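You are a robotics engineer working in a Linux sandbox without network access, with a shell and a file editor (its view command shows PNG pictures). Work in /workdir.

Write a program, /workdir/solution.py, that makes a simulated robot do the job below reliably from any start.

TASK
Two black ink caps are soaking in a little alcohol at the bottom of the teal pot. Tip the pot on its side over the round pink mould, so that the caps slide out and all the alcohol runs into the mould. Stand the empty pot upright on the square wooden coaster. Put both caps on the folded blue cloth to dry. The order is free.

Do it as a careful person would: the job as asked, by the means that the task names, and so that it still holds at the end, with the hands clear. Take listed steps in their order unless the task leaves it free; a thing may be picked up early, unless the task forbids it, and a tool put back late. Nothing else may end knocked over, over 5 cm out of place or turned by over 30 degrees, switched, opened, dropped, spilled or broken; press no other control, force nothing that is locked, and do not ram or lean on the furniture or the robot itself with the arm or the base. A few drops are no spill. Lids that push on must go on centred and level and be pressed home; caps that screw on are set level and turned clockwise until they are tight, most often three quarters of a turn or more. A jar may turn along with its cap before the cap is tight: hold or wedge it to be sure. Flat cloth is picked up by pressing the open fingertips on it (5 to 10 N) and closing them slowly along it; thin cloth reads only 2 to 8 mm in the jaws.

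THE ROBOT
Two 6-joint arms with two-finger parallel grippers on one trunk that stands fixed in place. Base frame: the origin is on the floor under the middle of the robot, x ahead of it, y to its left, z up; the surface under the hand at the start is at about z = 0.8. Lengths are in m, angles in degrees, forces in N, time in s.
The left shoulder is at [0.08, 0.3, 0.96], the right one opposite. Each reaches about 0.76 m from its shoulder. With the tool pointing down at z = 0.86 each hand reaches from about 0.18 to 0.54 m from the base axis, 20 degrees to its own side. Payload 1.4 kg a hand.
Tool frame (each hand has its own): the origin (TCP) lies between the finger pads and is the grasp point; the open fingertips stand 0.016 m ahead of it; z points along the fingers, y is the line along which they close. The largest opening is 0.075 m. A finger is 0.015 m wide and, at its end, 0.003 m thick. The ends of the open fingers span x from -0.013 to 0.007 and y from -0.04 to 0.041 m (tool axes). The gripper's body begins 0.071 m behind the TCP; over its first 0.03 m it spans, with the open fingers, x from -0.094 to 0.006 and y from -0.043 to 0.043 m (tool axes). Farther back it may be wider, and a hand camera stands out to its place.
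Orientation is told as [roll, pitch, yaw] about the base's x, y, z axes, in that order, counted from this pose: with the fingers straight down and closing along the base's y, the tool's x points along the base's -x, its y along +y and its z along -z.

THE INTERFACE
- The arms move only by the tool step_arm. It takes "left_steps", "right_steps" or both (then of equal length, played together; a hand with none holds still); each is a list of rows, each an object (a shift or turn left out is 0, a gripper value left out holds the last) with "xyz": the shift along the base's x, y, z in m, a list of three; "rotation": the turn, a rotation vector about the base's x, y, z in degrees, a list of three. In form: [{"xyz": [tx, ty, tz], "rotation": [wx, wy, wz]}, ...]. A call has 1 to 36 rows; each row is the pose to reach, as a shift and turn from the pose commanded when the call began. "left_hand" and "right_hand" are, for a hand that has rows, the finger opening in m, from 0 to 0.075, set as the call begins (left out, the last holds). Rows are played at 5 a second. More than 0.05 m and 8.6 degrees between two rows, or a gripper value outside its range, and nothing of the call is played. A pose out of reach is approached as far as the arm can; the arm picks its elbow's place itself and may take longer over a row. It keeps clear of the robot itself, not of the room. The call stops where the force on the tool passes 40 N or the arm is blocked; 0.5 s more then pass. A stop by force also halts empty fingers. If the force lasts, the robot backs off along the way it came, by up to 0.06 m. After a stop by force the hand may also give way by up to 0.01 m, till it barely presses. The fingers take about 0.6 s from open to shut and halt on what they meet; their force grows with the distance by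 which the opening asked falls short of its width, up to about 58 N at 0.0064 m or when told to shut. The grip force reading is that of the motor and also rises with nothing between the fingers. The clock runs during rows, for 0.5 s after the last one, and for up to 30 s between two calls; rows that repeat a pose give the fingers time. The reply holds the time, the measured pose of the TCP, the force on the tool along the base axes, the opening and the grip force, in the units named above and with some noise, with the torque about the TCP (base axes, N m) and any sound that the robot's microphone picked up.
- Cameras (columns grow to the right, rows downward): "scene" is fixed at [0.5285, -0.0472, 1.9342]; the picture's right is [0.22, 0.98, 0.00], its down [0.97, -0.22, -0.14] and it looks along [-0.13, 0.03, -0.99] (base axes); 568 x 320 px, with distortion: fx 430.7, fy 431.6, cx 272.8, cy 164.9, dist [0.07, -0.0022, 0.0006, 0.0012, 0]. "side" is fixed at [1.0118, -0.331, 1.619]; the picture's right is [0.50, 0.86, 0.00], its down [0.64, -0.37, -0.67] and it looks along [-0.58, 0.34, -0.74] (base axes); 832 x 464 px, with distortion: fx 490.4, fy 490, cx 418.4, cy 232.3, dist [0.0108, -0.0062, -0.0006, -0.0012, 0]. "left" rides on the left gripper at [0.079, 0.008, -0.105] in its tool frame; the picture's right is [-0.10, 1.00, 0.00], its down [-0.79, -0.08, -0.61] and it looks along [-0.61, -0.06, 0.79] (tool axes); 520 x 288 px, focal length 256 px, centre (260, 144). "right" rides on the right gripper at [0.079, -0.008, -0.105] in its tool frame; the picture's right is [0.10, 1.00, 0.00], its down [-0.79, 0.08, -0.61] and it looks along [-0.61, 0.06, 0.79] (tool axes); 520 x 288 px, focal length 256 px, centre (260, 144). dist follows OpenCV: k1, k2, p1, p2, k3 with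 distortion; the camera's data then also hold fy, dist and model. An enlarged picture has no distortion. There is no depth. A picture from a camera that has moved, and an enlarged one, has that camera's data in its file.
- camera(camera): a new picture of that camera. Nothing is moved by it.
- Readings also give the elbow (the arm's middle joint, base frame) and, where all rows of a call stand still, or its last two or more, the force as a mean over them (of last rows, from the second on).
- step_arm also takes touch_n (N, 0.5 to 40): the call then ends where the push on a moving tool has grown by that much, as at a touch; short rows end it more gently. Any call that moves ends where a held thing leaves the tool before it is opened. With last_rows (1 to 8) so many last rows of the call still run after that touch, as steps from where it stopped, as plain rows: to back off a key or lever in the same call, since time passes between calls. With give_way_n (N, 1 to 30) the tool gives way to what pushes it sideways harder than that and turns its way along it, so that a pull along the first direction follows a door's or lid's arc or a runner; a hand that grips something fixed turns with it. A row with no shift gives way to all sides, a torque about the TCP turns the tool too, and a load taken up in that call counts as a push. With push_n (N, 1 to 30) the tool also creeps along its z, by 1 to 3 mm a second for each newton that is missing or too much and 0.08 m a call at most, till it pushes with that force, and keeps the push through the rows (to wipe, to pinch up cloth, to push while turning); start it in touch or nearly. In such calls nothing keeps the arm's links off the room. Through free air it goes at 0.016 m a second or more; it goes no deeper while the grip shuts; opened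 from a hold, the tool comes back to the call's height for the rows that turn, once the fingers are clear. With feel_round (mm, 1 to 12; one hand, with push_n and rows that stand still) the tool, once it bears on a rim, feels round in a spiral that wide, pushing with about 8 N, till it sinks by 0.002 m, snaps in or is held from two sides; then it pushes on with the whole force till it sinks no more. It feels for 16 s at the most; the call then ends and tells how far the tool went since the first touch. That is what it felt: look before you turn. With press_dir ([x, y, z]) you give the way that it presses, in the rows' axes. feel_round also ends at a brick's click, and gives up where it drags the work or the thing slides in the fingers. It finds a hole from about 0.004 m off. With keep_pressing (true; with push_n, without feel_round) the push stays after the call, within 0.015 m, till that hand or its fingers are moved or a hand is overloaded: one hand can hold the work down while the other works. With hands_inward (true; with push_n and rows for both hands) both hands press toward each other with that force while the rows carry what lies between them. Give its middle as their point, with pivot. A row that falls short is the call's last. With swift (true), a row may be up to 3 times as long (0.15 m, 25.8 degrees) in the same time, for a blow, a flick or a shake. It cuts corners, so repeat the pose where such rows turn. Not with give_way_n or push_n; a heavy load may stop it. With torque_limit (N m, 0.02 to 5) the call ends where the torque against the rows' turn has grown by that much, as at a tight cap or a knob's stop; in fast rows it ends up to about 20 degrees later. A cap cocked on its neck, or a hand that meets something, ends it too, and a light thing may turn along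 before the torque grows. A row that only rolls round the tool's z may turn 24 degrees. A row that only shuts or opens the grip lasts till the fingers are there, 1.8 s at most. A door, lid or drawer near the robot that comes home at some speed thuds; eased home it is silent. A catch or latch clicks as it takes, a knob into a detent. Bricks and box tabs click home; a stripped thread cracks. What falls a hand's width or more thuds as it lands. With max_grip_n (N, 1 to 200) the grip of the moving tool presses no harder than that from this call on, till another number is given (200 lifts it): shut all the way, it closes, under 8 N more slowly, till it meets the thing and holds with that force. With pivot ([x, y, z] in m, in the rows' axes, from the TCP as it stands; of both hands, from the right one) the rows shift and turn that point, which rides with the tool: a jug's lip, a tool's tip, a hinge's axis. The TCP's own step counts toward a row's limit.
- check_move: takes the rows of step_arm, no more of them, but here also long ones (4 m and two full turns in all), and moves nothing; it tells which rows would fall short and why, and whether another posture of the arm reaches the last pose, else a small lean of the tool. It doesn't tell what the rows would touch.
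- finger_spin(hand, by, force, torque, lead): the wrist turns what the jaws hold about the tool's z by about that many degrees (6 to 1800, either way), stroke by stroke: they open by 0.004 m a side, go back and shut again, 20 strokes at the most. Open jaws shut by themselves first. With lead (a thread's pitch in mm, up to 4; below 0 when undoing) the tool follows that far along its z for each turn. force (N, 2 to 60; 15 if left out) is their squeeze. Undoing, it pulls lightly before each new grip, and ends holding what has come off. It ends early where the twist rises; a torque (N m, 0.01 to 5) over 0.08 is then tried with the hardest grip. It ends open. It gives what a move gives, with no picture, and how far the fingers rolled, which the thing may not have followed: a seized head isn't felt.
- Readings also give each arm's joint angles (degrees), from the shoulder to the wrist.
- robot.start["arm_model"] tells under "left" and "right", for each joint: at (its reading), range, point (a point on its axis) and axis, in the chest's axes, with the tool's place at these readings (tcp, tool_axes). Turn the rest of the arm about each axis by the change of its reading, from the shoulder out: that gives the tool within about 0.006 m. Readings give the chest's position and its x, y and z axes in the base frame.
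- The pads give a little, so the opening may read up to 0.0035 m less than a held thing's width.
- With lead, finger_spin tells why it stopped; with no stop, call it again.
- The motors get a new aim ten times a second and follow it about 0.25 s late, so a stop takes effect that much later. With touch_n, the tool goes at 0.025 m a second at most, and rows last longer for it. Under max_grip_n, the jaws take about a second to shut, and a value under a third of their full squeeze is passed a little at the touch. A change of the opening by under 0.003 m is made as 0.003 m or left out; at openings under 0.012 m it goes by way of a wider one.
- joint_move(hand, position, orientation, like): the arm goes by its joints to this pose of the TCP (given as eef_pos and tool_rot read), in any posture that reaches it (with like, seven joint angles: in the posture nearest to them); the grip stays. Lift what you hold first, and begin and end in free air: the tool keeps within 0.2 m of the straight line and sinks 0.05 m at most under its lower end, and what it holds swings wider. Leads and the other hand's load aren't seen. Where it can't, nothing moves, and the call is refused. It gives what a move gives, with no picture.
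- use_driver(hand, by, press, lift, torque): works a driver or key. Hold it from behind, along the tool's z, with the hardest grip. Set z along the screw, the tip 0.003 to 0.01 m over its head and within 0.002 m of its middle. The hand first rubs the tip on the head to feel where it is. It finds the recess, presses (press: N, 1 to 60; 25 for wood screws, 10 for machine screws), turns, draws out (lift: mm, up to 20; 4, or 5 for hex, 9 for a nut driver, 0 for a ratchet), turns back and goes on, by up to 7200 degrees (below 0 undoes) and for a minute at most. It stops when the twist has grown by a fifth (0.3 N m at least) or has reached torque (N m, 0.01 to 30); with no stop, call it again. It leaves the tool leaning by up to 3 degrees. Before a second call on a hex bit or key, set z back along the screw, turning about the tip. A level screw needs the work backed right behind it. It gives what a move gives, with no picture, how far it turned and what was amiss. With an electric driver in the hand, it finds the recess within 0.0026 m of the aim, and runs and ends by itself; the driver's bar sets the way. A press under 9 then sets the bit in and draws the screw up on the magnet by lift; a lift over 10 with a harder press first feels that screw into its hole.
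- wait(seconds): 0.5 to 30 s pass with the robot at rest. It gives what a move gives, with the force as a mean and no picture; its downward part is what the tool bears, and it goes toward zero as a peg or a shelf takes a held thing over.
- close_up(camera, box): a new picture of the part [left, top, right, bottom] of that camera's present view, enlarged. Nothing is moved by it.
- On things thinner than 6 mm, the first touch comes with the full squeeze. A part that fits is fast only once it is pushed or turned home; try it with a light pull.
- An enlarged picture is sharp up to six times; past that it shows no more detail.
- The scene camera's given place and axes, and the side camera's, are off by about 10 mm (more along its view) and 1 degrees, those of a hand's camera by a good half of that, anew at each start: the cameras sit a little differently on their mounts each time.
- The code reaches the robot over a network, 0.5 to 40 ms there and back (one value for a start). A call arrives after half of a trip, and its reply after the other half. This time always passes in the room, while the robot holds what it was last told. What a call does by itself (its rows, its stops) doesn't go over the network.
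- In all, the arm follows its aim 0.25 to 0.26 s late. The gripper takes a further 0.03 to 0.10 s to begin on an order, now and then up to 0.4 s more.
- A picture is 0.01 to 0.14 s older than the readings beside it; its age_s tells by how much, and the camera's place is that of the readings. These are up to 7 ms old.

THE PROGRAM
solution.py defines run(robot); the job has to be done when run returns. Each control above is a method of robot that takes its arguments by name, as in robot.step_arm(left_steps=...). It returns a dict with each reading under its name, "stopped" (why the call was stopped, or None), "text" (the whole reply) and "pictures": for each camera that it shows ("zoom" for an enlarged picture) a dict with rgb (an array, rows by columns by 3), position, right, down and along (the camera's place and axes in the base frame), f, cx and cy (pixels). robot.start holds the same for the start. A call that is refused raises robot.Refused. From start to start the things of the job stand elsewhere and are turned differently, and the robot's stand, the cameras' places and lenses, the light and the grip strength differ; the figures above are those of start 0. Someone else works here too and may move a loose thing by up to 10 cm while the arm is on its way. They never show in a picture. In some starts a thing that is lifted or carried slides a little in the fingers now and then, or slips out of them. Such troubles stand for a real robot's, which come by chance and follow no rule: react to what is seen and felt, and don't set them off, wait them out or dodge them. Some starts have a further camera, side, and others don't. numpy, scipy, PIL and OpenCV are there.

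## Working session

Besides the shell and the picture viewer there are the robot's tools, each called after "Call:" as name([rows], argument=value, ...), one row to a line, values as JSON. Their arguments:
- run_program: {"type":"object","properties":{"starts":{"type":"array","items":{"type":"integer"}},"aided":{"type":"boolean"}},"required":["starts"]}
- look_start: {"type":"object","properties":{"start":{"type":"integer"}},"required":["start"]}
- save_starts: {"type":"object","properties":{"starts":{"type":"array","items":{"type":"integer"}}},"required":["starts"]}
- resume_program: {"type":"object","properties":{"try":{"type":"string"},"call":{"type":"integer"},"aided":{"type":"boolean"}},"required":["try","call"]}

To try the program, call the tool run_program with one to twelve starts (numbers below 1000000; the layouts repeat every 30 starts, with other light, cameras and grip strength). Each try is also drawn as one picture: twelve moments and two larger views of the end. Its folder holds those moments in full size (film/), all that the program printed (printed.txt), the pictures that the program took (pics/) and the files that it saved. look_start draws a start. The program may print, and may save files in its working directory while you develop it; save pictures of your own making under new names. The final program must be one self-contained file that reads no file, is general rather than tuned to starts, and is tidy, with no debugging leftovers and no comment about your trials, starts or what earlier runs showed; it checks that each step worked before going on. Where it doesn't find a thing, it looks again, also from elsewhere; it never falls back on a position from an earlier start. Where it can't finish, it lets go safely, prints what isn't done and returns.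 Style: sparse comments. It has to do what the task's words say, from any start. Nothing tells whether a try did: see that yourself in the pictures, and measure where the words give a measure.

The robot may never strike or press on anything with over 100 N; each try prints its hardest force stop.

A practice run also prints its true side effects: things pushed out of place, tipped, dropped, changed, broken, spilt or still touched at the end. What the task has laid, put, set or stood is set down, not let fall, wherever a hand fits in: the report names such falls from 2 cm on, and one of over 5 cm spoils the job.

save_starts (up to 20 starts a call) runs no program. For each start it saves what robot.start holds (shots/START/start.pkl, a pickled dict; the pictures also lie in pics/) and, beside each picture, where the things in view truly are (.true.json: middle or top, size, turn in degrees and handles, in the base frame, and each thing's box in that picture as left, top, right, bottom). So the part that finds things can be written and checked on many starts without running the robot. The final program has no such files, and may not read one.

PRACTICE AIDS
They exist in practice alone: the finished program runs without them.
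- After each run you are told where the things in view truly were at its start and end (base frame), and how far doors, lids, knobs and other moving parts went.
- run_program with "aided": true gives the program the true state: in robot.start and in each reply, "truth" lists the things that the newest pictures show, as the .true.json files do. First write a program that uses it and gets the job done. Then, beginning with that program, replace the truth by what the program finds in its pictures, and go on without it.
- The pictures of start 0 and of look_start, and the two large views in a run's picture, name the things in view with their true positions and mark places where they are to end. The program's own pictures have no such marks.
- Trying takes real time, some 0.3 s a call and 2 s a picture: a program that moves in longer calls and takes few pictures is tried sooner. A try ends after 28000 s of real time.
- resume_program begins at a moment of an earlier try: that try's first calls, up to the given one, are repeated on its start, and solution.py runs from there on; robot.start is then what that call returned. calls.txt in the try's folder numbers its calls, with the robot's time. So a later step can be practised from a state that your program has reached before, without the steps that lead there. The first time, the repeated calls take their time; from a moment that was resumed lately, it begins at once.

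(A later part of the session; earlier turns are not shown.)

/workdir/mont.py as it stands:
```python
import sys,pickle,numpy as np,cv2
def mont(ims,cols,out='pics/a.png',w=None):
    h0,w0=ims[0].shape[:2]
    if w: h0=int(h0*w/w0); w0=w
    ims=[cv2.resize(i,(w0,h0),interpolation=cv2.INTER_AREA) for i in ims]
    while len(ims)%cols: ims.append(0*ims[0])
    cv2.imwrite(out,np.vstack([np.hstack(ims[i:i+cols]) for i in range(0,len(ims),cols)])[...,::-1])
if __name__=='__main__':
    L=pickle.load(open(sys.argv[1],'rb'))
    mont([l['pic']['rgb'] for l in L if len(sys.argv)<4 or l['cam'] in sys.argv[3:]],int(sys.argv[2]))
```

```bash
cd /workdir && cat src/d_arm.py src/e_pot.py
```

```text
# ---------------------------------------------------------------- arm

CRUISE = 0.11


def attitudes(yaws, leans, sways):
    yaw, lean, sway = grid(yaws, leans, sways)
    return about("z", yaw) @ about("y", -lean) @ about("x", sway) @ DOWN


LOOKS = attitudes(np.arange(-180, 180, 10.0), np.arange(-30, 50, 8.0), np.arange(-56, 57, 8.0))


class Arm:
    """Moves one hand; all poses are true ones, as far as the world knows the arm's errors."""

    def __init__(self, world, hand):
        self.world, self.hand, self.side = world, hand, SIDES[hand]
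        self.held_width = None

    @property
    def pose(self):
        return self.world.corrected(self.hand, read_pose(self.world.reading, self.hand))

    @property
    def width(self):
        return self.world.reading[self.hand + "_gripper_width"]

    @property
    def holding(self):
        return self.held_width is not None and self.width > 0.4 * self.held_width

    def joints(self, pose):
        return joints_for(pose, self.side)

    def strain(self, pose):
        return penalty(slack(self.joints(pose)), 10, 3)

    def follow(self, poses, step=0.035, angle=7.0, **options):
        """Play straight pieces through the poses. Shifts count from the read pose, which keeps the sag out."""
        origin = read_pose(self.world.reading, self.hand)
        path = [origin]
        for pose in poses:
            start, end = path[-1], self.world.corrected(self.hand, pose, -1)
            distance, rotation = apart(start, end)
            sweep = abs(self.joints(end) - self.joints(start))[:3].max()
            count = int(max(distance / step, rotation / angle, sweep / 8)) + 1
            path += [between(start, end, (i + 1) / count) for i in range(count)]
        path = path[1:] + path[-1:] * 2
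        for i in range(0, len(path), 36):
            rows = [{"xyz": (pose.p - origin.p).tolist(), "rotation": turn_vector(pose.r @ origin.r.T).tolist()}
                    for pose in path[i:i + 36]]
            reply = self.world.call("step_arm", **{self.hand + "_steps": rows}, **options)
            origin = path[i + len(rows) - 1]
            distance, rotation = apart(read_pose(reply, self.hand), origin)
            if self.held_width and not self.holding:
                self.held_width = None
                raise Setback(f"something slipped out of the {self.hand} hand")
            if reply["stopped"]:
                raise Setback(reply["stopped"])
            if "out of reach" in reply["text"] and (distance > 0.035 or rotation > 12):
                raise Setback(f"the {self.hand} arm fell short")

    def near(self, target, within):
        distance, rotation = apart(self.pose, target)
        return distance < within and rotation < 700 * within

    def settle(self, target, within=0.002, tries=4):
        """Correct what friction and load leave over."""
        for _ in range(tries):
            if not self.near(target, within):
                self.follow([target])

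    def creep(self, target, step=0.01, within=0.002, tries=4, give=np.inf):
        """Go straight, correcting on the way; held up from below by more than give, ease off and stop."""
        start, behind = self.pose, np.zeros(3)
        count = int(apart(start, target)[0] / step) + 1
        for i in range(1, count + tries + 1):
            aim = between(start, target, min(i / count, 1))
            if i > count and self.near(target, within):
                break
            self.follow([aim], step=0.005)
            behind += self.pose.p - aim.p
            if behind[2] > give:
                return self.follow([shifted(self.pose, 0.6 * behind)])

    def within_reach(self, pose):
        """The pose, leant forward as far as the arm needs."""
        across = np.cross(unit((pose.p - shoulder(self.side)) * [1, 1, 0]), UP)
        leans = np.arange(0, 41, 2.0)
        poses = Pose(np.tile(pose.p, (len(leans), 1)), turn(np.outer(leans, across)) @ pose.r)
        return pick(poses, (self.strain(poses) + leans / 5).argmin())

    def travel(self, target):
        """Go by the joints, over everything on the table."""
        start, end = self.joints(self.pose), self.joints(target)
        path = forward(np.linspace(start, end, int(abs(end - start).max() / 10) + 2), self.side)
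        lift = np.maximum(CRUISE - lowest(path), 0)
        self.follow([self.within_reach(shifted(pick(path, i), UP * lift[i])) for i in range(len(lift))] + [target])

    def glide(self, target):
        """Go level at the present height, the wrist turning the way that its joints allow."""
        start, end = self.pose, self.joints(target)
        for share in (0.25, 0.5, 0.75, 1.0):
            r = forward(self.joints(start) * (1 - share) + end * share, self.side).r
            self.follow([Pose(between(start, target, share).p, r)], step=0.02, angle=6)
        self.settle(target, 0.003)

    def withdraw(self):
        """Lift empty fingers a little, draw them back the way they point, then open them."""
        self.creep(shifted(self.pose, 0.012 * UP), step=0.016, within=0.01)
        self.creep(shifted(self.pose, -0.045 * self.pose.r[:, 2]), step=0.016, within=0.01)
        self.fingers(OPEN)

    def fingers(self, width, force=200):
        self.held_width = None
        self.follow([self.pose] * 6, max_grip_n=force, **{self.hand + "_hand": width})

    def grip(self, force, widths):
        """Shut the fingers; True if they come to rest within one of the ranges."""
        self.fingers(0.0, force)
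        if any(least < self.width < most for least, most in widths):
            self.held_width = self.width
        return self.holding

    def facing(self, target, distance=0.29, wrist=(0, 0)):
        """A pose from which the hand's camera looks down on the target, with the wrist joints near a wish."""
        poses = Pose(target - LOOKS @ (LENS + distance * GAZE), LOOKS)
        cost = self.strain(poses) + penalty(lowest(poses), CRUISE, 0.006) + 5 * (1 + LOOKS[:, 2] @ GAZE)
        return pick(poses, (cost + np.square((self.joints(poses)[:, 4:] - wrist) / 25).sum(1)).argmin())

    def park(self, watching=None):
        spot = np.array([0.28, 0.45 * self.side, 0.98])
        if watching is None:
            return self.travel(Pose(spot, about("z", 30 * self.side) @ DOWN))
        poses = Pose(np.tile(spot + [0, 0, 0.04], (len(LOOKS), 1)), LOOKS)
        aim = (unit(watching - poses.p - LOOKS @ LENS) * (LOOKS @ GAZE)).sum(1)
        return self.travel(pick(poses, (self.strain(poses) - 60 * aim).argmin()))


# ---------------------------------------------------------------- the pot

GRIP_LEAN, GRIP_HEIGHT, POT_FORCE = 63, 0.058, 35
CARRY = 0.012
TILTS = np.array([0, 15, 30, 42, 54, 64, 72, 79, 86, 93, 102, 110, 115, 119, 123, 127.0])
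DRY_TILT, FLOW_TILTS, CAPS_TILT, LIP_BEFORE_MIDDLE = 55, (65, 90), 95, 0.018
FRESH_HOLD = Pose(UP * GRIP_HEIGHT, about("y", -GRIP_LEAN) @ DOWN)
POT_POINTS = np.vstack([prism(POT_R, 0, POT_H, 12), prism(POT_R, 0.025, 0.05, 8)])


class PotHand:
    """Takes, tips and stands the pot with one arm."""

    def __init__(self, world, arm, watch):
        self.world, self.arm, self.watch = world, arm, watch
        self.hold, self.tilted = FRESH_HOLD, []

    @property
    def pot(self):
        return compose(self.arm.pose, inverse(self.hold))

    @property
    def points(self):
        return np.vstack([POT_POINTS, apply(self.hold, hand_outline(2 * POT_R))])

    @property
    def slid(self):
        return self.hold.p[2] > POT_H

    def tool(self, pot):
        return compose(pot, self.hold)

    def upright(self, xy, level):
        """The pot's pose at a place, turned to suit the arm and what lies about."""
        start = shoulder(self.arm.side)
        offsets = np.arange(-60, 61, 4.0)
        r = about("z", np.degrees(np.arctan2(xy[1] - start[1], xy[0] - start[0])) + offsets)
        pots = Pose(np.tile(on_table(xy, level), (len(r), 1)), r)
        tools = self.tool(pots)
        behind = HAND[HAND[:, 2] < -0.08]
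        cost = np.square(offsets / 40)
        for back in (0, 0.04, 0.07):
            poses = shifted(tools, -back * r[..., 0])
            cost += self.arm.strain(poses) + penalty(self.world.headroom(poses, behind), 0.01, 0.003)
        return pick(pots, cost.argmin())

    def take(self):
        world, arm = self.world, self.arm
        start = self.upright(world.place("pot"), world.level("pot"))
        ahead = start.r[:, 0]

        def before(back, rise):
            pot = Pose(on_table(world.place("pot"), world.level("pot")), start.r)
            return shifted(self.tool(pot), rise * UP - back * ahead)

        arm.travel(before(0.085, 0.04))
        for back, rise in ((0.085, 0.025), (0.065, 0.008), (0.04, 0.002)):
            arm.creep(before(back, rise), step=0.02, within=0.003)
            if "pot" not in world.look(arm.hand, ["pot"])[1] or gap(world.place("pot"), start.p) > 0.02:
                raise Setback("the pot is not where it was")
        arm.settle(before(0.04, 0.002), 0.0015)
        arm.creep(before(0, 0), step=0.014)
        if not arm.grip(POT_FORCE, [(0.06, 0.072)]):
            raise Setback("the fingers missed the pot")
        world.lifted.add("pot")
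        self.hold = compose(inverse(Pose(on_table(world.place("pot"), world.level("pot")), start.r)), arm.pose)
        self.check_hold()

    def check_hold(self):
        """See how the pot sits in the fingers now."""
        view, _ = self.world.shoot(self.arm.hand)
        pot = self.pot
        fit = fit_held_pot(view, pot, self.arm.pose)
        if fit.cover > 0.25:
            self.hold = compose(inverse(fit.pose), self.arm.pose)

    def carry(self, goal, caps_in_mould):
        """Bring the pot over a place, as low as what lies on the way allows."""
        start = self.pot
        start = Pose(start.p, turn(np.degrees(np.cross(start.r[:, 2], UP))) @ start.r)
        way = [between(start, goal, share) for share in np.linspace(0, 1, 12)]
        height = max(pot.p[2] - self.world.headroom(pot, self.points, caps_in_mould) for pot in way) + CARRY + 0.004
        way = [Pose(np.r_[pot.p[:2], height], pot.r) for pot in way]
        self.arm.settle(self.tool(way[0]), 0.005, 5)
        for pot in way[4::4] + way[-1:]:
            self.check_hold()
            self.arm.follow([self.tool(pot)], step=0.015, angle=4)
        self.arm.settle(self.tool(way[-1]), 0.004)

    def tipped(self, tilt, heading, spin, caps_in_mould=False):
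        """Pot poses with the lip over the mould, as low as pot and hand allow, and the lip's heights."""
        toward = about("z", heading)
        r = toward @ about("y", tilt)
        lip = on_table(self.world.place("mould")) - LIP_BEFORE_MIDDLE * toward[..., 0]
        pot = Pose(lip - r @ [POT_R, 0, POT_H], r @ about("z", spin))
        height = CARRY - self.world.headroom(pot, self.points, caps_in_mould)
        return shifted(pot, height[..., None] * UP), height

    def plan(self):
        """Heading and spin for each tilt: the smoothest way within reach that keeps the lip low, and its cost."""
        angles = np.arange(-180, 180, 5.0)
        heading, spin = np.meshgrid(angles, angles, indexing="ij")
        moves = list(zip(*grid(range(-2, 3), range(-2, 3))))
        total, choices, last = 0, [], None
        for tilt in TILTS:
            pot, height = self.tipped(tilt, heading, spin)
            tool = self.tool(pot)
            joints = self.arm.joints(tool)
            if last is not None:
                options = [np.roll(total, m, (0, 1)) + np.square((joints - np.roll(last, m, (0, 1))) / 20).sum(-1)
                           + 0.03 * np.dot(m, m) for m in moves]
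                choices.append(np.argmin(options, 0))
                total = np.min(options, 0)
            # The way back runs higher, and the elbow has to stay bent on it too.
            back = self.arm.joints(shifted(tool, 0.035 * UP))
            total = total + self.arm.strain(tool) + 0.3 * penalty(slack(back), 10, 3) + penalty(back[..., 2], 39, 4)
            total += (tilt > 75) * np.square(height / 0.02)
            last = joints
        i = np.array(np.unravel_index(total.argmin(), total.shape))
        way = [angles[i]]
        for choice in choices[::-1]:
            i = (i - moves[choice[tuple(i)]]) % len(angles)
            way.append(angles[i])
        way = np.unwrap(way[::-1], period=360, axis=0)
        way[1:-1] = (way[:-2] + 2 * way[1:-1] + way[2:]) / 4
        return np.column_stack([TILTS, way]), total.min()

    def pour(self, caps_in_mould):
        """Tip the pot out and right it again; False if mould or pot shifted before anything could run."""
        world, arm = self.world, self.arm
        planned = world.place("mould")
        steps = self.plan()[0]
        self.carry(self.tipped(*steps[0])[0], caps_in_mould)
        # No halt while the alcohol runs: a slow trickle can creep back along the pot's wall.
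        halts = np.flatnonzero((TILTS < FLOW_TILTS[0]) | (TILTS > FLOW_TILTS[1]))
        for last, k in zip(np.r_[-1, halts], halts):
            step, dry = steps[k], TILTS[k] < DRY_TILT
            way = [self.tool(self.tipped(*stage, caps_in_mould)[0]) for stage in steps[last + 1:k + 1]]
            arm.follow(way, step=0.008, angle=4 if TILTS[k] < CAPS_TILT else 1.5)
            self.tilted = steps[:k + 1]
            if k % 2 == 0:
                self.check_hold()
            if dry and k % 2 == 0:
                self.watch("mould")
                if self.slid or gap(world.place("mould"), planned) > 0.015:
                    self.right(planned)
                    return False
            arm.settle(self.tool(self.tipped(*step, caps_in_mould)[0]), 0.004, 2)
        world.call("wait", seconds=2)
        arm.creep(self.tool(shifted(self.tipped(*steps[-1], True)[0], 0.01 * UP)), within=0.005)
        world.call("wait", seconds=1)
        self.right(planned)
        return True

    def right(self, around):
        """Go back through the tilts, clear of caps that stand in the mould."""
        offset = np.r_[around - self.world.place("mould"), 0.008]
        while len(self.tilted):
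            steps, self.tilted = self.tilted[:-4:-1], self.tilted[:-3]
            self.arm.follow([self.tool(shifted(self.tipped(*step, True)[0], offset)) for step in steps], 0.015, 5)

    def stand(self, xy, level):
        """Set the pot down at the place that it hangs over, and draw the hand back."""
        arm = self.arm
        self.check_hold()
        pot = self.upright(xy, level)
        arm.creep(self.tool(shifted(pot, 0.005 * UP)), step=0.008)
        for _ in range(5):
            height = self.pot.p[2]
            arm.follow([self.tool(shifted(pot, -0.004 * UP))], step=0.003)
            if self.pot.p[2] > height - 0.001 and height < pot.p[2] + 0.007:
                return self.let_go()
        raise Setback("the pot does not come to stand")

    def let_go(self):
        arm = self.arm
        if "pot" in self.world.lifted:
            self.world.put("pot", self.pot.p)
        arm.fingers(OPEN)
        self.world.lifted.discard("pot")
        self.hold, self.tilted = FRESH_HOLD, []
        back = -unit(arm.pose.r[:, 2] * [1, 1, 0])
        arm.creep(shifted(arm.pose, 0.06 * back + 0.025 * UP), step=0.022, within=0.01)
```

```bash
cd /workdir && cat src/f_caps.py src/g_job.py
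```

```text
# ---------------------------------------------------------------- the caps

CAP_FORCE, HOVER, GIVE, WELL_ON_CLOTH, HARD_PICK = 12, 0.05, 0.017, 0.055, 9
PAD = np.array([-0.002, 0.0, TIP_AHEAD - 0.008])
# Place along the cap from its middle, width there, whether the jaws close along the axis, handicap.
CAP_HOLDS = [(-0.009, 2 * CAP_R, False, 0.0), (0.0095, 0.011, False, 1.0), (0.0, CAP_H, True, 4.0)]
CAP_WIDTHS = [(width - 0.0035, width + 0.003) for _, width, _, _ in CAP_HOLDS]
PICKS = attitudes(np.arange(-180, 180, 7.5), np.arange(-10, 46, 9.0), np.arange(-21, 22, 7.0))
Pick = namedtuple("Pick", "cost room pose opening")


def finger_points(opening):
    """The lower parts of both fingers."""
    levels = ((0, -0.011, 0.003), (0.008, -0.0165, 0.0045), (0.015, -0.022, 0.006), (0.022, -0.028, 0.008))
    one = [(x, opening / 2 + out, TIP_AHEAD - up) for up, back, thick in levels
           for x in np.linspace(back, 0.007, 3) for out in (0, thick)]
    return np.vstack([one, np.multiply(one, [1, -1, 1])])


def distances_to_cap(points, cap):
    """From the points to the skirt, and to the nozzle."""
    pose = cap_pose(cap)
    along = (points - pose.p) @ pose.r[:, 2]
    radial = np.linalg.norm(points - pose.p - along[..., None] * pose.r[:, 2], axis=-1)
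    skirt = np.hypot((radial - CAP_R).clip(0), (abs(along + (CAP_H - CAP_SKIRT) / 2) - CAP_SKIRT / 2).clip(0))
    return skirt, np.hypot((radial - NOZZLE_R).clip(0), (abs(along) - CAP_H / 2).clip(0))


class CapHand:
    """Finds the caps and moves them to the cloth with one arm."""

    def __init__(self, world, arm, watch):
        self.world, self.arm, self.watch = world, arm, watch
        self.tried, self.raked = [], False

    def find(self, middle, radius, distance=0.24, on_cloth=False):
        """The caps that are or are not well on the cloth, around a place or a named thing, seen from two sides."""
        def wanted(points):
            return (np.linalg.norm(points[..., :2] - self.world.place("cloth"), axis=-1) < WELL_ON_CLOTH) == on_cloth

        def target():
            xy = self.world.place(middle) if isinstance(middle, str) else middle
            return on_table(xy, self.world.floor(np.asarray(xy)))

        views = []
        for _ in range(4):
            aimed = target()
            self.arm.travel(self.arm.facing(aimed, distance, (0, -45 if len(views) else 45)))
            view = self.world.look(self.arm.hand)[0]
            views = views + [view] if gap(aimed, target()) < 0.012 else []
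            if len(views) == 2:
                return CapFinder(views, target(), radius).find(self.world.floor, wanted)
        raise Setback("things keep moving")

    def room(self, points, others, inside=False):
        """Clearance of finger points from other caps and from the mould's wall, whose far side counts as solid."""
        inset = self.world.inset("mould", points)
        radial = inset - (MOULD_R - MOULD_INNER) if inside else -inset
        above = points[..., 2] - TABLE - MOULD_H
        rim = np.hypot(radial.clip(0), above.clip(0)) + np.minimum(np.maximum(radial, above), 0)
        return np.min([rim] + [d + 0.002 for other in others for d in distances_to_cap(points, other)], 0).min(-1)

    def awkwardness(self, poses):
        arm, world = self.arm, self.world
        return (arm.strain(poses) + arm.strain(shifted(poses, -HOVER * poses.r[..., 2]))
                + penalty(world.headroom(poses, HAND_BODY), 0.01, 0.003) + 10 * world.venture(poses, HAND_BODY))

    def best_pick(self, cap, others, turns=PICKS):
        world, pose = self.world, cap_pose(cap)
        axis, floor, inside = pose.r[:, 2], TABLE + world.floor(pose.p), world.inset("mould", pose.p) > 0
        picks = []
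        for place, width, lengthwise, handicap in CAP_HOLDS:
            if lengthwise and abs(axis[2]) > 0.6:
                continue
            slant = np.degrees(np.arcsin(abs(turns[..., 1] @ unit(axis * [1, 1, not lengthwise])).clip(0, 1)))
            slant = 90 - slant if lengthwise else slant
            usable = slant <= max(26, slant.min())
            r, slant = turns[usable], slant[usable]
            opening = width + 0.013
            wide, shut = finger_points(opening), finger_points(width)
            way = np.vstack([wide, shut, wide[wide[:, 2] == TIP_AHEAD] - UP * 0.008])
            for aside in np.linspace(-0.005, 0.005, 5):
                poses = Pose(pose.p + place * axis - r @ (PAD + [aside, 0, 0]), r)
                raised = np.maximum(floor + 0.003 - TABLE - lowest(poses, wide), 0)
                poses = shifted(poses, -(raised / -r[:, 2, 2])[:, None] * r[..., 2])
                room = self.room(apply(poses, way), others, inside)
                if width < CAP_R + NOZZLE_R:
                    room = np.minimum(room, distances_to_cap(apply(poses, shut), cap)[0].min(-1) + 0.002)
                cost = (handicap + np.square(slant / 10) + np.square(aside / 0.003) + np.square(raised / 0.0025)
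                        + np.square(r[:, 2, 1] / 0.2) + np.square(r[:, 2, 0] / 0.5) + penalty(room, 0.005, 0.0012)
                        + self.awkwardness(poses))
                for earlier in self.tried:
                    if gap(earlier.p, pose.p) < 0.025:
                        cost += 12 * np.exp(4 * ((r * earlier.r).sum((1, 2)) - 3))
                i = cost.argmin()
                picks.append(Pick(cost[i], room[i], pick(poses, i), opening))
        return min(picks, key=lambda p: p.cost)

    def hover_over(self, pose, cap, others):
        """Look at the caps from just over the grasp; gives them as they are seen from there."""
        arm = self.arm
        hover = shifted(pose, -HOVER * pose.r[:, 2])
        arm.travel(hover)
        arm.settle(hover, 0.003)
        view = self.world.look(arm.hand)[0]
        finder = CapFinder([view], cap[:3], 0.05)
        # One picture tells nothing along its line of sight, so the caps are only shifted across it.
        across = np.linalg.svd([cap[:3] - view.camera.p])[2][1:] @ np.eye(3, 5) * 0.002
        others = [finder.refine(other, [cap], across) for other in others]
        seen = finder.refine(cap, others, across)
        if finder.quality(seen, others) < 0.35 or np.linalg.norm(seen - cap) > 0.01:
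            raise Setback("the cap is not where it was")
        return seen, others

    def take(self, caps, laid):
        """Pick up the cap that is easier to get at; gives it as it lay, or None if it had to be freed first."""
        arm = self.arm
        choices = [(cap, [other for other in caps + laid if 0 < gap(other, cap) < 0.08]) for cap in caps]
        chosen, (cap, others) = min(((self.best_pick(*c), c) for c in choices), key=lambda p: p[0].cost)
        hard = chosen.room < 0.001 or (chosen.cost > HARD_PICK / (1 + len(self.tried)) and not self.raked)
        self.raked = hard and 0 < self.world.inset("mould", cap[:3]) < 0.035
        if self.raked:
            return self.rake(cap, others)
        cap, others = self.hover_over(chosen.pose, cap, others)
        chosen = self.best_pick(cap, others, about("z", np.arange(-6, 7, 3.0)) @ chosen.pose.r)
        self.tried.append(chosen.pose)
        self.descend(chosen.pose, chosen.opening)
        if not arm.grip(CAP_FORCE, CAP_WIDTHS):
            arm.fingers(chosen.opening)
            raise Setback("the fingers did not get a good hold of the cap")
        return cap

    def descend(self, pose, opening):
        arm = self.arm
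        arm.fingers(opening)
        arm.creep(pose, step=0.006, within=0.0015, tries=3, give=GIVE)
        if not arm.near(pose, 0.009):
            raise Setback("something is in the hand's way")

    def rake(self, cap, others):
        """Draw a cap off the rim with one of the open fingers."""
        arm, opening = self.arm, 0.04

        def stroke(lying, turns):
            pose = cap_pose(lying)
            skirt = pose.p + CAP_HOLDS[0][0] * pose.r[:, 2]
            inward = unit(np.r_[self.world.place("mould") - skirt[:2], 0])
            poses = Pose(skirt + 0.005 * inward - turns @ PAD, turns)
            lift = MOULD_H + 0.005 - lowest(poses, finger_points(opening))
            poses = shifted(poses, lift[:, None] * UP)
            cost = arm.strain(poses) + np.square(turns[:, 2, 1] / 0.12) - 20 * abs(turns[..., 1] @ inward)
            return pick(poses, cost.argmin()), inward

        pose, _ = stroke(cap, PICKS)
        pose, inward = stroke(self.hover_over(pose, cap, others)[0], pose.r[None])
        self.descend(pose, opening)
        arm.creep(shifted(pose, 0.022 * inward - 0.004 * UP), step=0.005, within=0.003)
        self.tried = []
        arm.withdraw()

    def lay(self, cap, laid):
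        """Carry the held cap low over to the cloth and set it down there, away from one that lies there."""
        world, arm = self.world, self.arm
        start = arm.pose
        rise = CLOTH_H - max(lowest(cap_pose(cap), np.vstack(CAP_PARTS)), world.floor(cap[:3]))

        def goal():
            middle = world.place("cloth")
            x, y, yaws = grid(*[np.linspace(-0.033, 0.033, 7)] * 2, np.arange(-180, 180, 6.0))
            spots, r = middle + np.stack([x, y], 1), about("z", yaws)
            poses = Pose(np.column_stack([spots, 0 * x + cap[2] + rise]) + r @ (start.p - cap[:3]), r @ start.r)
            wish = middle + unit(middle - cap[:2]) * (-0.026 if laid else 0.026)
            cost = np.square((spots - wish) / 0.02).sum(1) + self.awkwardness(poses)
            cost += np.square((arm.joints(poses) - arm.joints(start)) / 60).sum(1)
            cost += penalty(self.room(apply(poses, finger_points(0.045)), laid), 0.01, 0.003)
            way = np.linspace(spots, spots - 0.12 * unit(spots - cap[:2]), 9)
            for other in laid:
                cost += penalty(np.linalg.norm(way - other[:2], axis=-1).min(0), 0.045, 0.005)
            return pick(poses, cost.argmin())

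        above = UP * 0.018
        arm.creep(shifted(start, UP * rise + above), step=0.012, within=0.004)
        for _ in range(3):
            aimed, pose = world.place("cloth"), goal()
            arm.glide(shifted(pose, above))
            self.watch("cloth")
            if gap(aimed, world.place("cloth")) < 0.015:
                break
        arm.creep(pose, step=0.006, tries=2, give=GIVE)
        self.tried = []
        self.let_go()

    def let_go(self):
        arm = self.arm
        if arm.holding:
            height = lowest(arm.pose, FINGERTIPS) - self.world.floor(arm.pose.p)
            if height > 0.022:
                arm.creep(shifted(arm.pose, (0.018 - height) * UP))
            arm.fingers(min(arm.width + 0.014, OPEN))
        arm.withdraw()


# ---------------------------------------------------------------- the job

SEARCH_SPOTS = [(0.45, 0.05), (0.45, -0.25), (0.42, 0.3), (0.55, -0.1), (0.55, 0.18), (0.33, -0.1), (0.33, 0.18)]


class Job:
    def __init__(self, robot):
        self.world = World(robot)
        self.arms = {hand: Arm(self.world, hand) for hand in SIDES}
        self.pot_hands = {hand: PotHand(self.world, arm, self.watch) for hand, arm in self.arms.items()}
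        self.cap_hand = CapHand(self.world, self.arms["left"], self.watch)
        self.active, self.holder = None, None
        self.pours, self.laid = 0, []
        self.emptied = self.stood = self.checked = False
        self.home, self.lost_at = None, []

    def use(self, hand, watching=None):
        """Give the table to one hand; the other one stands by."""
        other = "left" if hand == "right" else "right"
        if watching is not None or self.active == other:
            self.arms[other].park(None if watching is None else on_table(self.world.place(watching)))
        self.active = hand
        return self.arms[hand]

    def overview(self, names=BODIES):
        return {name: fit for camera in self.world.fixed for name, fit in self.world.look(camera, names)[1].items()}

    def watch(self, name):
        hand = "left" if name == "cloth" or self.active == "right" else "right"
        return {**self.world.look(hand, [name])[1], **self.overview([name])}

    def locate(self, name):
        """Make sure of a thing's place, from the fixed cameras or else with the hands'."""
        world = self.world
        if name in self.overview():
            return
        spots = ([world.place(name)] if name in world.known else []) + SEARCH_SPOTS
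        for spot in spots:
            arm = self.use("left" if spot[1] > 0.1 else "right")
            arm.travel(arm.facing(on_table(spot), 0.36))
            if name in world.look(arm.hand)[1]:
                return
            world.known.discard(name)
        raise Setback(f"the {name} is not to be seen")

    def prepare(self):
        """Find everything, and learn each arm's errors from views of the mould."""
        world = self.world
        for arm in self.arms.values():
            arm.park()
        self.overview()
        for name in BODIES:
            if name not in world.known:
                self.locate(name)
        for hand in SIDES:
            arm = self.use(hand)
            for wrist in ((0, 0), (30, 60), (-30, -60)):
                arm.travel(arm.facing(on_table(world.place("mould")), wrist=wrist))
                self.overview()
                world.look(hand)
            world.sight_fingertips(hand)
        self.home = world.place("pot")

    def hold_pot(self, hand, watching):
        if self.holder not in (None, hand):
            self.put_pot_aside()
        self.use(hand, watching)
        if self.holder is None:
            self.locate("pot")
            self.use(hand)
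            self.pot_hands[hand].take()
            self.holder, self.stood = hand, False
        return self.pot_hands[hand]

    def put_pot_aside(self):
        world, hand = self.world, self.pot_hands[self.holder]
        spots = self.home + np.column_stack(grid(*[np.linspace(-0.1, 0.1, 11)] * 2))
        free = -np.max([world.inset(name, spots) for name in ("mould", "coaster", "cloth")], 0)
        spot = spots[(np.linalg.norm(spots - self.home, axis=1) / 0.05 + penalty(free, POT_R + 0.02, 0.005)).argmin()]
        hand.carry(hand.upright(spot, 0.0), self.pours > 0)
        hand.stand(spot, 0.0)
        self.holder = None

    def empty_pot(self):
        lifted, self.world.lifted = self.world.lifted, {"pot"}
        costs = {hand: self.pot_hands[hand].plan()[1] + (hand == "left") * 45 for hand in SIDES}
        self.world.lifted = lifted
        hand = self.hold_pot(min(costs, key=costs.get), "mould")
        if hand.pour(self.pours > 0 and not self.laid):
            self.pours, self.emptied = self.pours + 1, True
        elif hand.slid:
            self.put_pot_aside()

    def mould_looks_empty(self):
        """Whether the fixed cameras see the mould with nothing black in it."""
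        world, shares = self.world, []
        disc = np.vstack([prism(radius, MOULD_H, MOULD_H, 24) for radius in np.linspace(0.005, 0.04, 8)])
        for camera in world.fixed:
            view, seen = world.look(camera, ["mould"])
            if seen:
                shares.append(np.mean(view.sample(view.black, view.project(on_table(world.place("mould")) + disc)) > 0))
        return bool(shares) and max(shares) < 0.03

    def stand_pot(self):
        world = self.world
        if self.holder is None:
            self.locate("coaster")
        hand = self.hold_pot("right" if world.place("coaster")[1] < 0.05 else "left", "coaster")
        aimed = world.place("coaster")
        hand.carry(hand.upright(aimed, COASTER_H), True)
        if self.pours == 1 and not self.laid and self.mould_looks_empty():
            self.emptied = False
            raise Setback("the caps have not slid out")
        self.watch("coaster")
        if gap(aimed, world.place("coaster")) < 0.012:
            hand.stand(world.place("coaster"), COASTER_H)
            self.holder = None
            hand.arm.travel(hand.arm.facing(on_table(aimed, 0.03), 0.33))
            self.stood = "pot" in world.look(hand.arm.hand)[1] or "pot" in self.overview()
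            self.stood = self.stood and self.pot_centred()

    def pot_centred(self):
        return gap(self.world.place("pot"), self.world.place("coaster")) < 0.014

    def stray_caps(self, spots):
        """Look around the spots for a cap that fell or rolled away."""
        def loose(*where):
            return [cap for cap in self.cap_hand.find(*where) if all(gap(cap, laid) > 0.012 for laid in self.laid)]

        for spot in spots:
            for cap in loose(spot, 0.13, 0.33):
                caps = loose(cap[:2], 0.045)
                if caps:
                    return caps
        return []

    def count_laid(self):
        self.laid = self.cap_hand.find("cloth", CLOTH_SIDE / 2, 0.28, on_cloth=True)
        return len(self.laid)

    def move_cap(self):
        world, hand, caps = self.world, self.cap_hand, []
        self.use("left")
        if self.lost_at and world.inset("cloth", self.lost_at[0]) > -0.08:
            if self.count_laid() == 2:
                return
            caps = self.stray_caps(self.lost_at)
        caps = caps or hand.find("mould", MOULD_R)
        if not caps:
            if self.count_laid() == 2:
                return
            mould, cloth = world.place("mould"), world.place("cloth")
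            around = [mould + 0.13 * np.array(way) for way in ((0, -1), (-1, 0), (1, 0))]
            caps = self.stray_caps(self.lost_at + [(mould + cloth) / 2, mould, cloth] + around)
        if caps:
            cap = hand.take(caps, self.laid)
            if cap is not None:
                hand.lay(cap, self.laid)
                self.lost_at = []
                self.count_laid()
        elif self.pours < 3:
            self.emptied = False
        else:
            raise Setback("a cap is not to be found")

    def check_all(self):
        """With the hands clear, see that pot and cloth are still as they were left."""
        cloth = self.world.place("cloth")
        self.clear_hands()
        self.overview()
        self.stood = self.pot_centred()
        if gap(cloth, self.world.place("cloth")) > 0.02:
            self.use("left")
            self.count_laid()
        else:
            self.checked = self.stood

    def recover(self):
        """After a setback: keep hold of the pot, and get any other hand out of the way."""
        if self.active is None:
            return
        arm, hand = self.arms[self.active], self.pot_hands[self.active]
        self.world.call("wait", seconds=1)
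        if self.holder and arm.holding:
            return hand.right(self.world.place("mould"))
        self.holder, self.lost_at = None, [arm.pose.p[:2]]
        low = lowest(arm.pose) < CRUISE / 2
        if not arm.holding:
            arm.held_width = None
        if "pot" in self.world.lifted or (low and arm.pose.r[2, 2] > -0.55):
            hand.let_go()
        elif low:
            self.cap_hand.let_go()
        arm.fingers(OPEN)
        arm.park()
        self.overview()

    def next_step(self):
        if self.home is None:
            return self.prepare
        if not self.emptied:
            return self.empty_pot
        if not self.stood:
            return self.stand_pot
        if len(self.laid) < 2:
            return self.move_cap
        return None if self.checked else self.check_all

    def clear_hands(self):
        if self.holder:
            self.put_pot_aside()
        for arm in self.arms.values():
            arm.park()
        self.active = None

    def undone(self):
        tasks = [("the pot is not emptied", self.pours > 0), ("the pot is not on the coaster", self.stood),
                 ("not both caps are on the cloth", len(self.laid) == 2)]
        return [text for text, done in tasks if not done]


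def run(robot):
    job, setbacks, troubled = Job(robot), 0, False
    for _ in range(40):
        step = job.recover if troubled else job.next_step()
        if step is None or (setbacks > 9 and not troubled):
            break
        try:
            step()
            troubled = False
        except (Setback, robot.Refused) as trouble:
            print(f"Setback: {trouble}.")
            setbacks, troubled = setbacks + 1, True
    if not job.checked:
        with suppress(Setback, robot.Refused):
            job.clear_hands()
    print("Not done: " + "; ".join(job.undone()) + "." if job.undone() else "Done.")
```

```bash
cd /workdir && ls runs/044_start160 | head -20; cat runs/044_start160/printed.txt | head -40; sed -n 1,110p runs/044_start160/calls.txt | cut -c1-140; ls runs/044_start160/pics | grep png | head -80 | tr '\n' ' '
```

```text
calls.txt
film
film.png
pics
printed.txt
solution.py
Setback: something slipped out of the right hand.
Setback: the pot is not where it was.
Setback: the pot is not where it was.
Setback: the pot is not where it was.
Setback: the pot is not where it was.
Setback: the pot is not where it was.
Setback: the pot is not where it was.
Setback: the pot is not where it was.
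Setback: the pot is not where it was.
Setback: the pot is not where it was.
Not done: the pot is not emptied; the pot is not on the coaster; not both caps are on the cloth.
1 3.2 s step_arm
2 6.3 s step_arm
3 6.3 s camera
4 7.0 s camera
5 12.0 s step_arm
6 12.0 s camera
7 12.6 s camera
8 14.3 s wait
9 14.3 s camera
10 19.1 s step_arm
11 19.1 s camera
12 19.8 s camera
13 21.6 s wait
14 21.6 s camera
15 28.4 s step_arm
16 28.4 s camera
17 29.2 s camera
18 31.0 s wait
19 31.0 s camera
20 31.8 s camera
21 36.1 s step_arm
22 41.1 s step_arm
23 41.1 s camera
24 41.6 s camera
25 43.4 s wait
26 43.4 s camera
27 48.7 s step_arm
28 48.7 s camera
29 49.3 s camera
30 51.2 s wait
31 51.2 s camera
32 59.4 s step_arm
33 59.4 s camera
34 60.0 s camera
35 61.9 s wait
36 61.9 s camera
37 62.7 s camera
38 74.0 s step_arm
39 74.0 s camera
40 74.7 s camera
41 81.0 s step_arm
42 82.7 s step_arm
43 83.7 s wait
44 83.7 s camera
45 85.6 s step_arm
46 87.3 s step_arm
47 88.4 s wait
48 88.4 s camera
49 90.1 s step_arm
50 91.6 s step_arm
51 92.6 s wait
52 92.6 s camera
53 93.9 s step_arm
54 95.5 s step_arm
55 97.0 s step_arm
56 98.5 s step_arm
57 101.0 s step_arm
58 102.0 s wait
59 102.0 s camera
60 105.4 s step_arm
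61 106.6 s step_arm
62 107.6 s wait
63 107.6 s camera
64 111.2 s step_arm
65 112.7 s wait
66 115.2 s step_arm
67 117.1 s step_arm
68 119.0 s step_arm
69 121.0 s step_arm
70 123.1 s step_arm
71 128.4 s step_arm
72 128.4 s camera
73 128.9 s camera
74 135.1 s step_arm
75 135.1 s camera
76 135.7 s camera
77 142.3 s step_arm
78 144.0 s step_arm
79 145.0 s wait
80 145.0 s camera
81 146.7 s wait
82 148.8 s step_arm
83 150.7 s step_arm
84 152.6 s step_arm
85 154.6 s step_arm
86 156.7 s step_arm
87 162.2 s step_arm
88 162.2 s camera
89 162.6 s camera
90 168.2 s step_arm
91 168.2 s camera
92 168.6 s camera
93 175.0 s step_arm
94 176.7 s step_arm
95 177.7 s wait
96 177.8 s camera
97 179.4 s wait
98 181.5 s step_arm
99 183.5 s step_arm
100 185.4 s step_arm
101 187.3 s step_arm
102 189.4 s step_arm
103 195.0 s step_arm
104 195.0 s camera
105 195.5 s camera
106 202.8 s step_arm
107 202.8 s camera
108 203.3 s camera
109 210.0 s step_arm
110 211.7 s step_arm
000_left.png 000_right.png 000_scene.png 000_side.png 004_scene.png 005_side.png 008_scene.png 009_side.png 011_left.png 014_scene.png 015_side.png 017_left.png 020_scene.png 021_side.png 023_left.png 024_left.png 028_scene.png 029_side.png 031_right.png 034_scene.png 035_side.png 037_right.png 040_scene.png 041_side.png 043_right.png 044_right.png 047_scene.png 048_side.png 053_right.png 058_right.png 063_right.png 071_right.png 076_right.png 088_scene.png 089_side.png 091_scene.png 092_side.png 097_right.png 107_scene.png 108_side.png 110_scene.png 111_side.png 116_right.png 125_scene.png 126_side.png 128_scene.png 129_side.png 133_right.png 143_scene.png 144_side.png 146_scene.png 147_side.png 151_right.png 161_scene.png 162_side.png 164_scene.png 165_side.png 169_right.png 178_scene.png 179_side.png 181_scene.png 182_side.png 186_right.png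 195_scene.png 196_side.png 198_scene.png 199_side.png 203_right.png 212_scene.png 213_side.png 215_scene.png 216_side.png 220_right.png 229_scene.png 230_side.png 232_scene.png 233_side.png 237_right.png 246_scene.png 247_side.png 
```

View /workdir/runs/044_start160/pics/097_right.png

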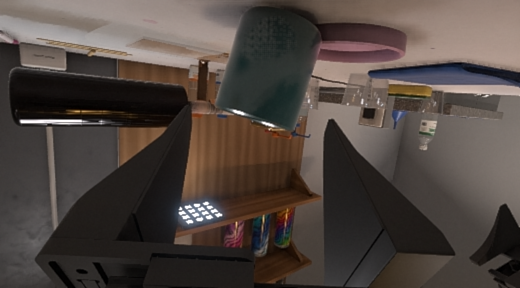

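```bash
cd /workdir && cat runs/044_start160/pics/097_right.json | head -c 700; echo; cat build.py; cat dev_tail.py | head -70; cat exp_tail.py | head -40
```

```text
{"position": [0.2554, -0.1766, 0.8552], "right": [-0.6, 0.7959, -0.081], "down": [-0.1539, -0.0154, 0.988], "along": [0.7851, 0.6052, 0.1317], "f": 256.1, "cx": 260.0, "cy": 144.0, "age_s": 0.04}
import sys,glob
s=''.join(open(f).read() for f in sorted(glob.glob('src/*.py')))
open('core.py','w').write(s)
if 'final' not in sys.argv: s+=open('dev_tail.py').read()
open('solution.py','w').write(s)
compile(s,'solution.py','exec'); print(len(s.split('\n')),'lines')


import pickle as _pk, traceback as _tb, time as _time
np.set_printoptions(precision=1, suppress=True, linewidth=220)
_LOG = open('log.txt', 'w', buffering=1)
_N = {'mould': 'coaster mould', 'pot': 'tool pot', 'coaster': 'wooden coaster', 'cloth': 'folded cleaning cloth'}
_REC, _T = [], {}
def _p(*a): print(len(_REC), *a, file=_LOG)
class _R:
    def __init__(s, r): s.r = r; s.start = r.start; s.Refused = r.Refused
    def __getattr__(s, n):
        def f(**k):
            o = getattr(s.r, n)(**k); _REC.append((n, k, o))
            if n == 'camera':
                _T['caps'] = [t for t in o.get('truth') or [] if t['name'] == 'ink bottle cap' and t['centre'][2] < 0.865]
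            for t in o.get('truth') or []: _T[t['name']] = t
            for l in o.get('text', '').split('\n'):
                if 'sound' in l or 'hear' in l: _p('   SOUND', l[:150])
            if o.get('stopped'): _p('   STOPPED', o['stopped'])
            return o
        return f
def _wrap(cls, name, after=None, before=None):
    if not hasattr(cls, name): return
    f = getattr(cls, name)
    def g(s, *a, **k):
        if before: before(s, *a, **k)
        r = f(s, *a, **k)
        if after: after(s, r, *a, **k)
        return r
    setattr(cls, name, g)
def _look(w, r, cam, *a, **k):
    _p('look', cam, ' '.join(f"{n}:{f.cover:.2f}{(w.place(n) - _T[_N[n]]['centre'][:2]) * 1000 if _N[n] in _T else w.place(n) * 1000}" for n, f in r[1].items()))
    _REC[-1][2]['_cam'] = tuple(r[0].camera); _REC[-1][2]['_args'] = (tuple(a[0]) if a else tuple(BODIES), set(w.lifted))
_wrap(World, 'look', _look)
def _learn(w, n, fit, sg, moved):
    i = w._innovation(*sg); u = w._surprise(*i)
    if n in w.known and (moved or u > SURPRISE): _p('   surprise', n, round(u), moved, round(fit.cover, 2), i[0])
_wrap(World, '_learn', before=_learn)
_wrap(World, 'sight_fingertips', lambda w, r, h: _p('tips', h, w.state[w.slot[h]], np.sqrt(np.diag(w.cov))[w.slot[h]]))
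def _follow(a, r, poses, *x, **k):
    o = a.world.reading
    _p('   mv', a.hand[0], len(poses), a.pose.p * 1000, 'err', (a.pose.p - poses[-1].p) * 1000, round(apart(a.pose, poses[-1])[1], 1), 'q', a.joints(a.pose).round().astype(int), 'w', round(a.width * 1000, 1), 'F', o[a.hand + '_wrist_force'])
_wrap(Arm, 'follow', _follow)
def _hold(h, r):
    p = h.pot; t = _T.get('tool pot'); c = p.p + p.r[:, 2] * POT_H / 2
    _p('hold', r, 'p', h.hold.p * 1000, 'r', turn_vector(h.hold.r @ (about('y', -GRIP_LEAN) @ DOWN).T), 'tilt', round(np.degrees(np.arccos(p.r[2, 2])), 1), t and (t['tilt'], (c - t['centre']) * 1000, t['foot_top_z']))
_wrap(PotHand, 'check_hold', _hold)
_wrap(PotHand, 'plan', lambda h, r: _p('plan', r[0][::3].tolist(), round(r[1], 1)))
for _n in ('take', 'pour', 'carry', 'stand', 'let_go', 'right'):
    _wrap(PotHand, _n, before=lambda h, *a, _n=_n, **k: _p('==', _n, h.world.reading['time_s']))
def _capstr(c):
    t = min(_T.get('caps') or [None], key=lambda t: gap(t['centre'], c) if t else 0)
    return f"{np.r_[c[:3] * 1000, c[3:]].round().astype(int).tolist()}" + (f" true {t['tilt']} d {(c[:3] - t['centre']) * 1000}" if t else '')
_wrap(CapHand, 'find', lambda h, r, *a, **k: _p('caps', a[0], [_capstr(c) for c in r], 'of', [t['centre'] for t in _T.get('caps', [])]))
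_wrap(CapHand, 'hover_over', lambda h, r, *a: _p('hover', _capstr(r[0])))
_wrap(CapHand, 'best_pick', lambda h, r, *a: _p('pick cost', round(r.cost, 1), 'room', round(r.room * 1000, 1), 'open', round(r.opening, 3), h.arm.joints(r.pose).round(), 'zrow', r.pose.r[2].round(2).tolist()))
_wrap(CapFinder, 'quality', lambda h, r, c, *a: _p('  quality', round(float(r), 2), _capstr(c)))
_wrap(Arm, 'grip', lambda a, r, *x: _p('grip', r, round(a.width * 1000, 1), a.world.reading[a.hand + '_gripper_force']))
for _n in ('take', 'rake', 'lay'):
    _wrap(CapHand, _n, before=lambda h, *a, _n=_n, **k: _p('== cap', _n, h.world.reading['time_s']))
_wrap(Job, 'recover', before=lambda j: _p('== recover'))
_print = print
def print(*a, **k):
    _print(*a, **k)
    if not k: _print(len(_REC), 'PRINT', *a, file=_LOG)
_run = run
def run(robot):
    t0 = _time.process_time()
    try:
        _run(_R(robot))

# experiment: close-ups from the side while pouring
_STATE = {'on': False}
_park = Arm.park
def _lowpark(self, watching=None):
    if watching is None or self.hand != 'left' or _STATE.get('done'):
        return _park(self, watching)
    _STATE['done'] = True
    _park(self, watching)
    spot = np.array([0.30, watching[1] + 0.27, 0.90])
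    looks = attitudes(np.arange(-180, 180, 10), np.arange(0, 80, 6.0), np.arange(-21, 22, 7.0))
    poses = Pose(np.tile(spot, (len(looks), 1)), looks)
    aim = (unit(watching + [0, 0, 0.03] - poses.p - looks @ LENS) * (looks @ unit(np.array([-0.61, 0, 0.79])))).sum(1)
    lens = (poses.p + looks @ LENS)[:, 2]
    t = pick(poses, (self.strain(poses) - 60 * aim + 40 * lens + penalty(lowest(poses), 0.05, 0.004)).argmin())
    self.follow([shifted(t, 0.06 * UP)]); self.settle(t, 0.005)
Arm.park = _lowpark
def _snap(w, tag):
    for cam in ('left', 'side'):
        if cam == 'side' and 'side' not in w.fixed: continue
        if cam not in _STATE:
            v, _ = w.shoot(cam)
            c = v.project(on_table(w.place('mould'), 0.03)); s = 0.125 * np.linalg.norm(v.project(on_table(w.place('mould'), 0.03) + 0.01 * v.camera.r[:, 0]) - c) / 0.01
            h, wd = v.rgb.shape[:2]
            _STATE[cam] = [int(max(c[0] - s, 0)), int(max(c[1] - 0.62 * s, 0)), int(min(c[0] + s, wd)), int(min(c[1] + 0.62 * s, h))]
        o = w.robot.close_up(camera=cam, box=_STATE[cam])
        cv2.imwrite(f"z_{cam}_{len(_REC):03d}_{tag}.jpg", o['pictures']['zoom']['rgb'][..., ::-1])
_pour = PotHand.pour
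def _pour2(self, *a):
    _STATE['on'] = self
    try:
        return _pour(self, *a)
    finally:
        _STATE['on'] = False
PotHand.pour = _pour2
_fol = Arm.follow
def _fol2(self, *a, **k):
    _fol(self, *a, **k)
    h = _STATE['on']
    if h:
```

```bash
cd /workdir && cat t23.py t27.py; cat lg.sh; python3 t23.py 044; python3 t27.py 044
```

```text
import glob,json,sys,cv2,numpy as np,re
from core import *
from mont import mont
ims=[]
for d in sorted(glob.glob(f'runs/{sys.argv[1]}_start*')):
    def load(f):
        j=json.load(open(f[:-4]+'.json')); j['rgb']=cv2.imread(f)[...,::-1].copy()
        return View(j,Pose(np.array(j['position']),np.array([j['right'],j['down'],j['along']]).T))
    def crop(v,colour):
        m=cv2.morphologyEx((v.colour[colour]>0).astype(np.uint8),cv2.MORPH_OPEN,np.ones((3,3)))
        n,_,st,c=cv2.connectedComponentsWithStats(m)
        if n<2: return None,0
        i=1+st[1:,4].argmax(); x,y,w,h,a=st[i]; s=int(max(w,h)*1.35)+6
        return cv2.resize(cv2.getRectSubPix(v.rgb,(s,s),(x+w/2,y+h/2)),(190,190),interpolation=cv2.INTER_CUBIC),a
    R=sorted(glob.glob(d+'/pics/*_right.png')); L=sorted(glob.glob(d+'/pics/*_left.png'))
    pot=crop(load(R[-1]),'teal')[0]; cloth=crop(load(L[-1]),'blue')[0]
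    mould=max((crop(load(f),'pink') for f in L[-7:-2]),key=lambda t:t[1])[0]
    im=np.vstack([pot,mould,cloth]); im=np.clip(im*1.25,0,255).astype(np.uint8)
    cv2.putText(im,d.split('start')[1],(4,16),0,0.6,(255,255,0),2); ims.append(im)
cv2.imwrite('pics/a.png',np.hstack(ims)[...,::-1])
# t27.py RUN... : per try, the two top views after the pour that together show most of the table round the mould
import glob,json,sys,cv2,numpy as np,os,itertools
from core import *
def load(f):
    j=json.load(open(f[:-4]+'.json')); j['rgb']=cv2.imread(f)[...,::-1].copy()
    return View(j,Pose(np.array(j['position']),np.array([j['right'],j['down'],j['along']]).T))
n=236; g=np.linspace(.125,-.125,n); X,Y=np.meshgrid(g,g,indexing='ij'); ring=(np.hypot(X,Y)>.058)&(np.hypot(X,Y)<.12)
def rect(v,c):
    P=np.stack([c[0]+X,c[1]+Y,np.full_like(X,0.8)],-1)
    px=v.project(P.reshape(-1,3)).reshape(n,n,2).astype(np.float32)
    return cv2.remap(v.rgb,px[...,0],px[...,1],cv2.INTER_CUBIC),v.framed(px.reshape(-1,2)).reshape(n,n)
ims=[]
for r in sys.argv[1:]:
  for d in sorted(glob.glob(f'runs/{r}_start*')):
    R=sorted(glob.glob(d+'/pics/*_right.png')); L=sorted(glob.glob(d+'/pics/*_left.png'))
    last=os.path.basename(R[-1])[:3]; best=[]
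    for f in [f for f in L if os.path.basename(f)[:3]>last]:
        v=load(f)
        m=cv2.morphologyEx((v.colour['pink']>0).astype(np.uint8),cv2.MORPH_OPEN,np.ones((3,3)))
        k,lab,st,c=cv2.connectedComponentsWithStats(m)
        if k<2: continue
        i=1+st[1:,4].argmax()
        if st[i,4]<1500: continue
        x,y,w,h=st[i,:4]
        im,ins=rect(v,v.on_level(np.array([[x+w/2,y+h/2]]),0.81)[0]); ok=ins&(im.max(-1)>75)
        best.append((im,ok,min(1,w*h/7000)))
    pair=max(itertools.combinations(best,2),key=lambda p:(np.maximum(p[0][1]*p[0][2],p[1][1]*p[1][2])*ring).sum()+.2*((p[0][1]*p[0][2]+p[1][1]*p[1][2])*ring).sum())
    for im,ok,_ in pair:
        im=np.clip((im*(185/np.median(im[ok&ring]))-185)*1.5+185,0,255).astype(np.uint8)
        cv2.putText(im,d.split('start')[1],(4,16),0,0.55,(255,0,0),2); ims.append(im)
while len(ims)%8: ims.append(np.zeros_like(ims[0]))
cv2.imwrite('pics/b.png',np.vstack([np.hstack(ims[i:i+8]) for i in range(0,len(ims),8)])[...,::-1])
#!/bin/bash
# lg.sh RUN from to [pattern to drop]
awk -v a=$2 -v b=$3 '$1>=a && $1<=b' runs/$1/log.txt | sed 's/  */ /g; s/\[ /[/g' | grep -Ev "${4:-^$}" | cut -c1-${5:-150}Traceback (most recent call last):
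  File "/workdir/t27.py", line 27, in <module>
    pair=max(itertools.combinations(best,2),key=lambda p:(np.maximum(p[0][1]*p[0][2],p[1][1]*p[1][2])*ring).sum()+.2*((p[0][1]*p[0][2]+p[1][1]*p[1][2])*ring).sum())
ValueError: max() iterable argument is empty
```

```bash
cd /workdir && sed -i 's/^    pair=max/    if len(best)<2: continue\n    pair=max/' t27.py && python3 t27.py 044
```

```text
(no output)
```

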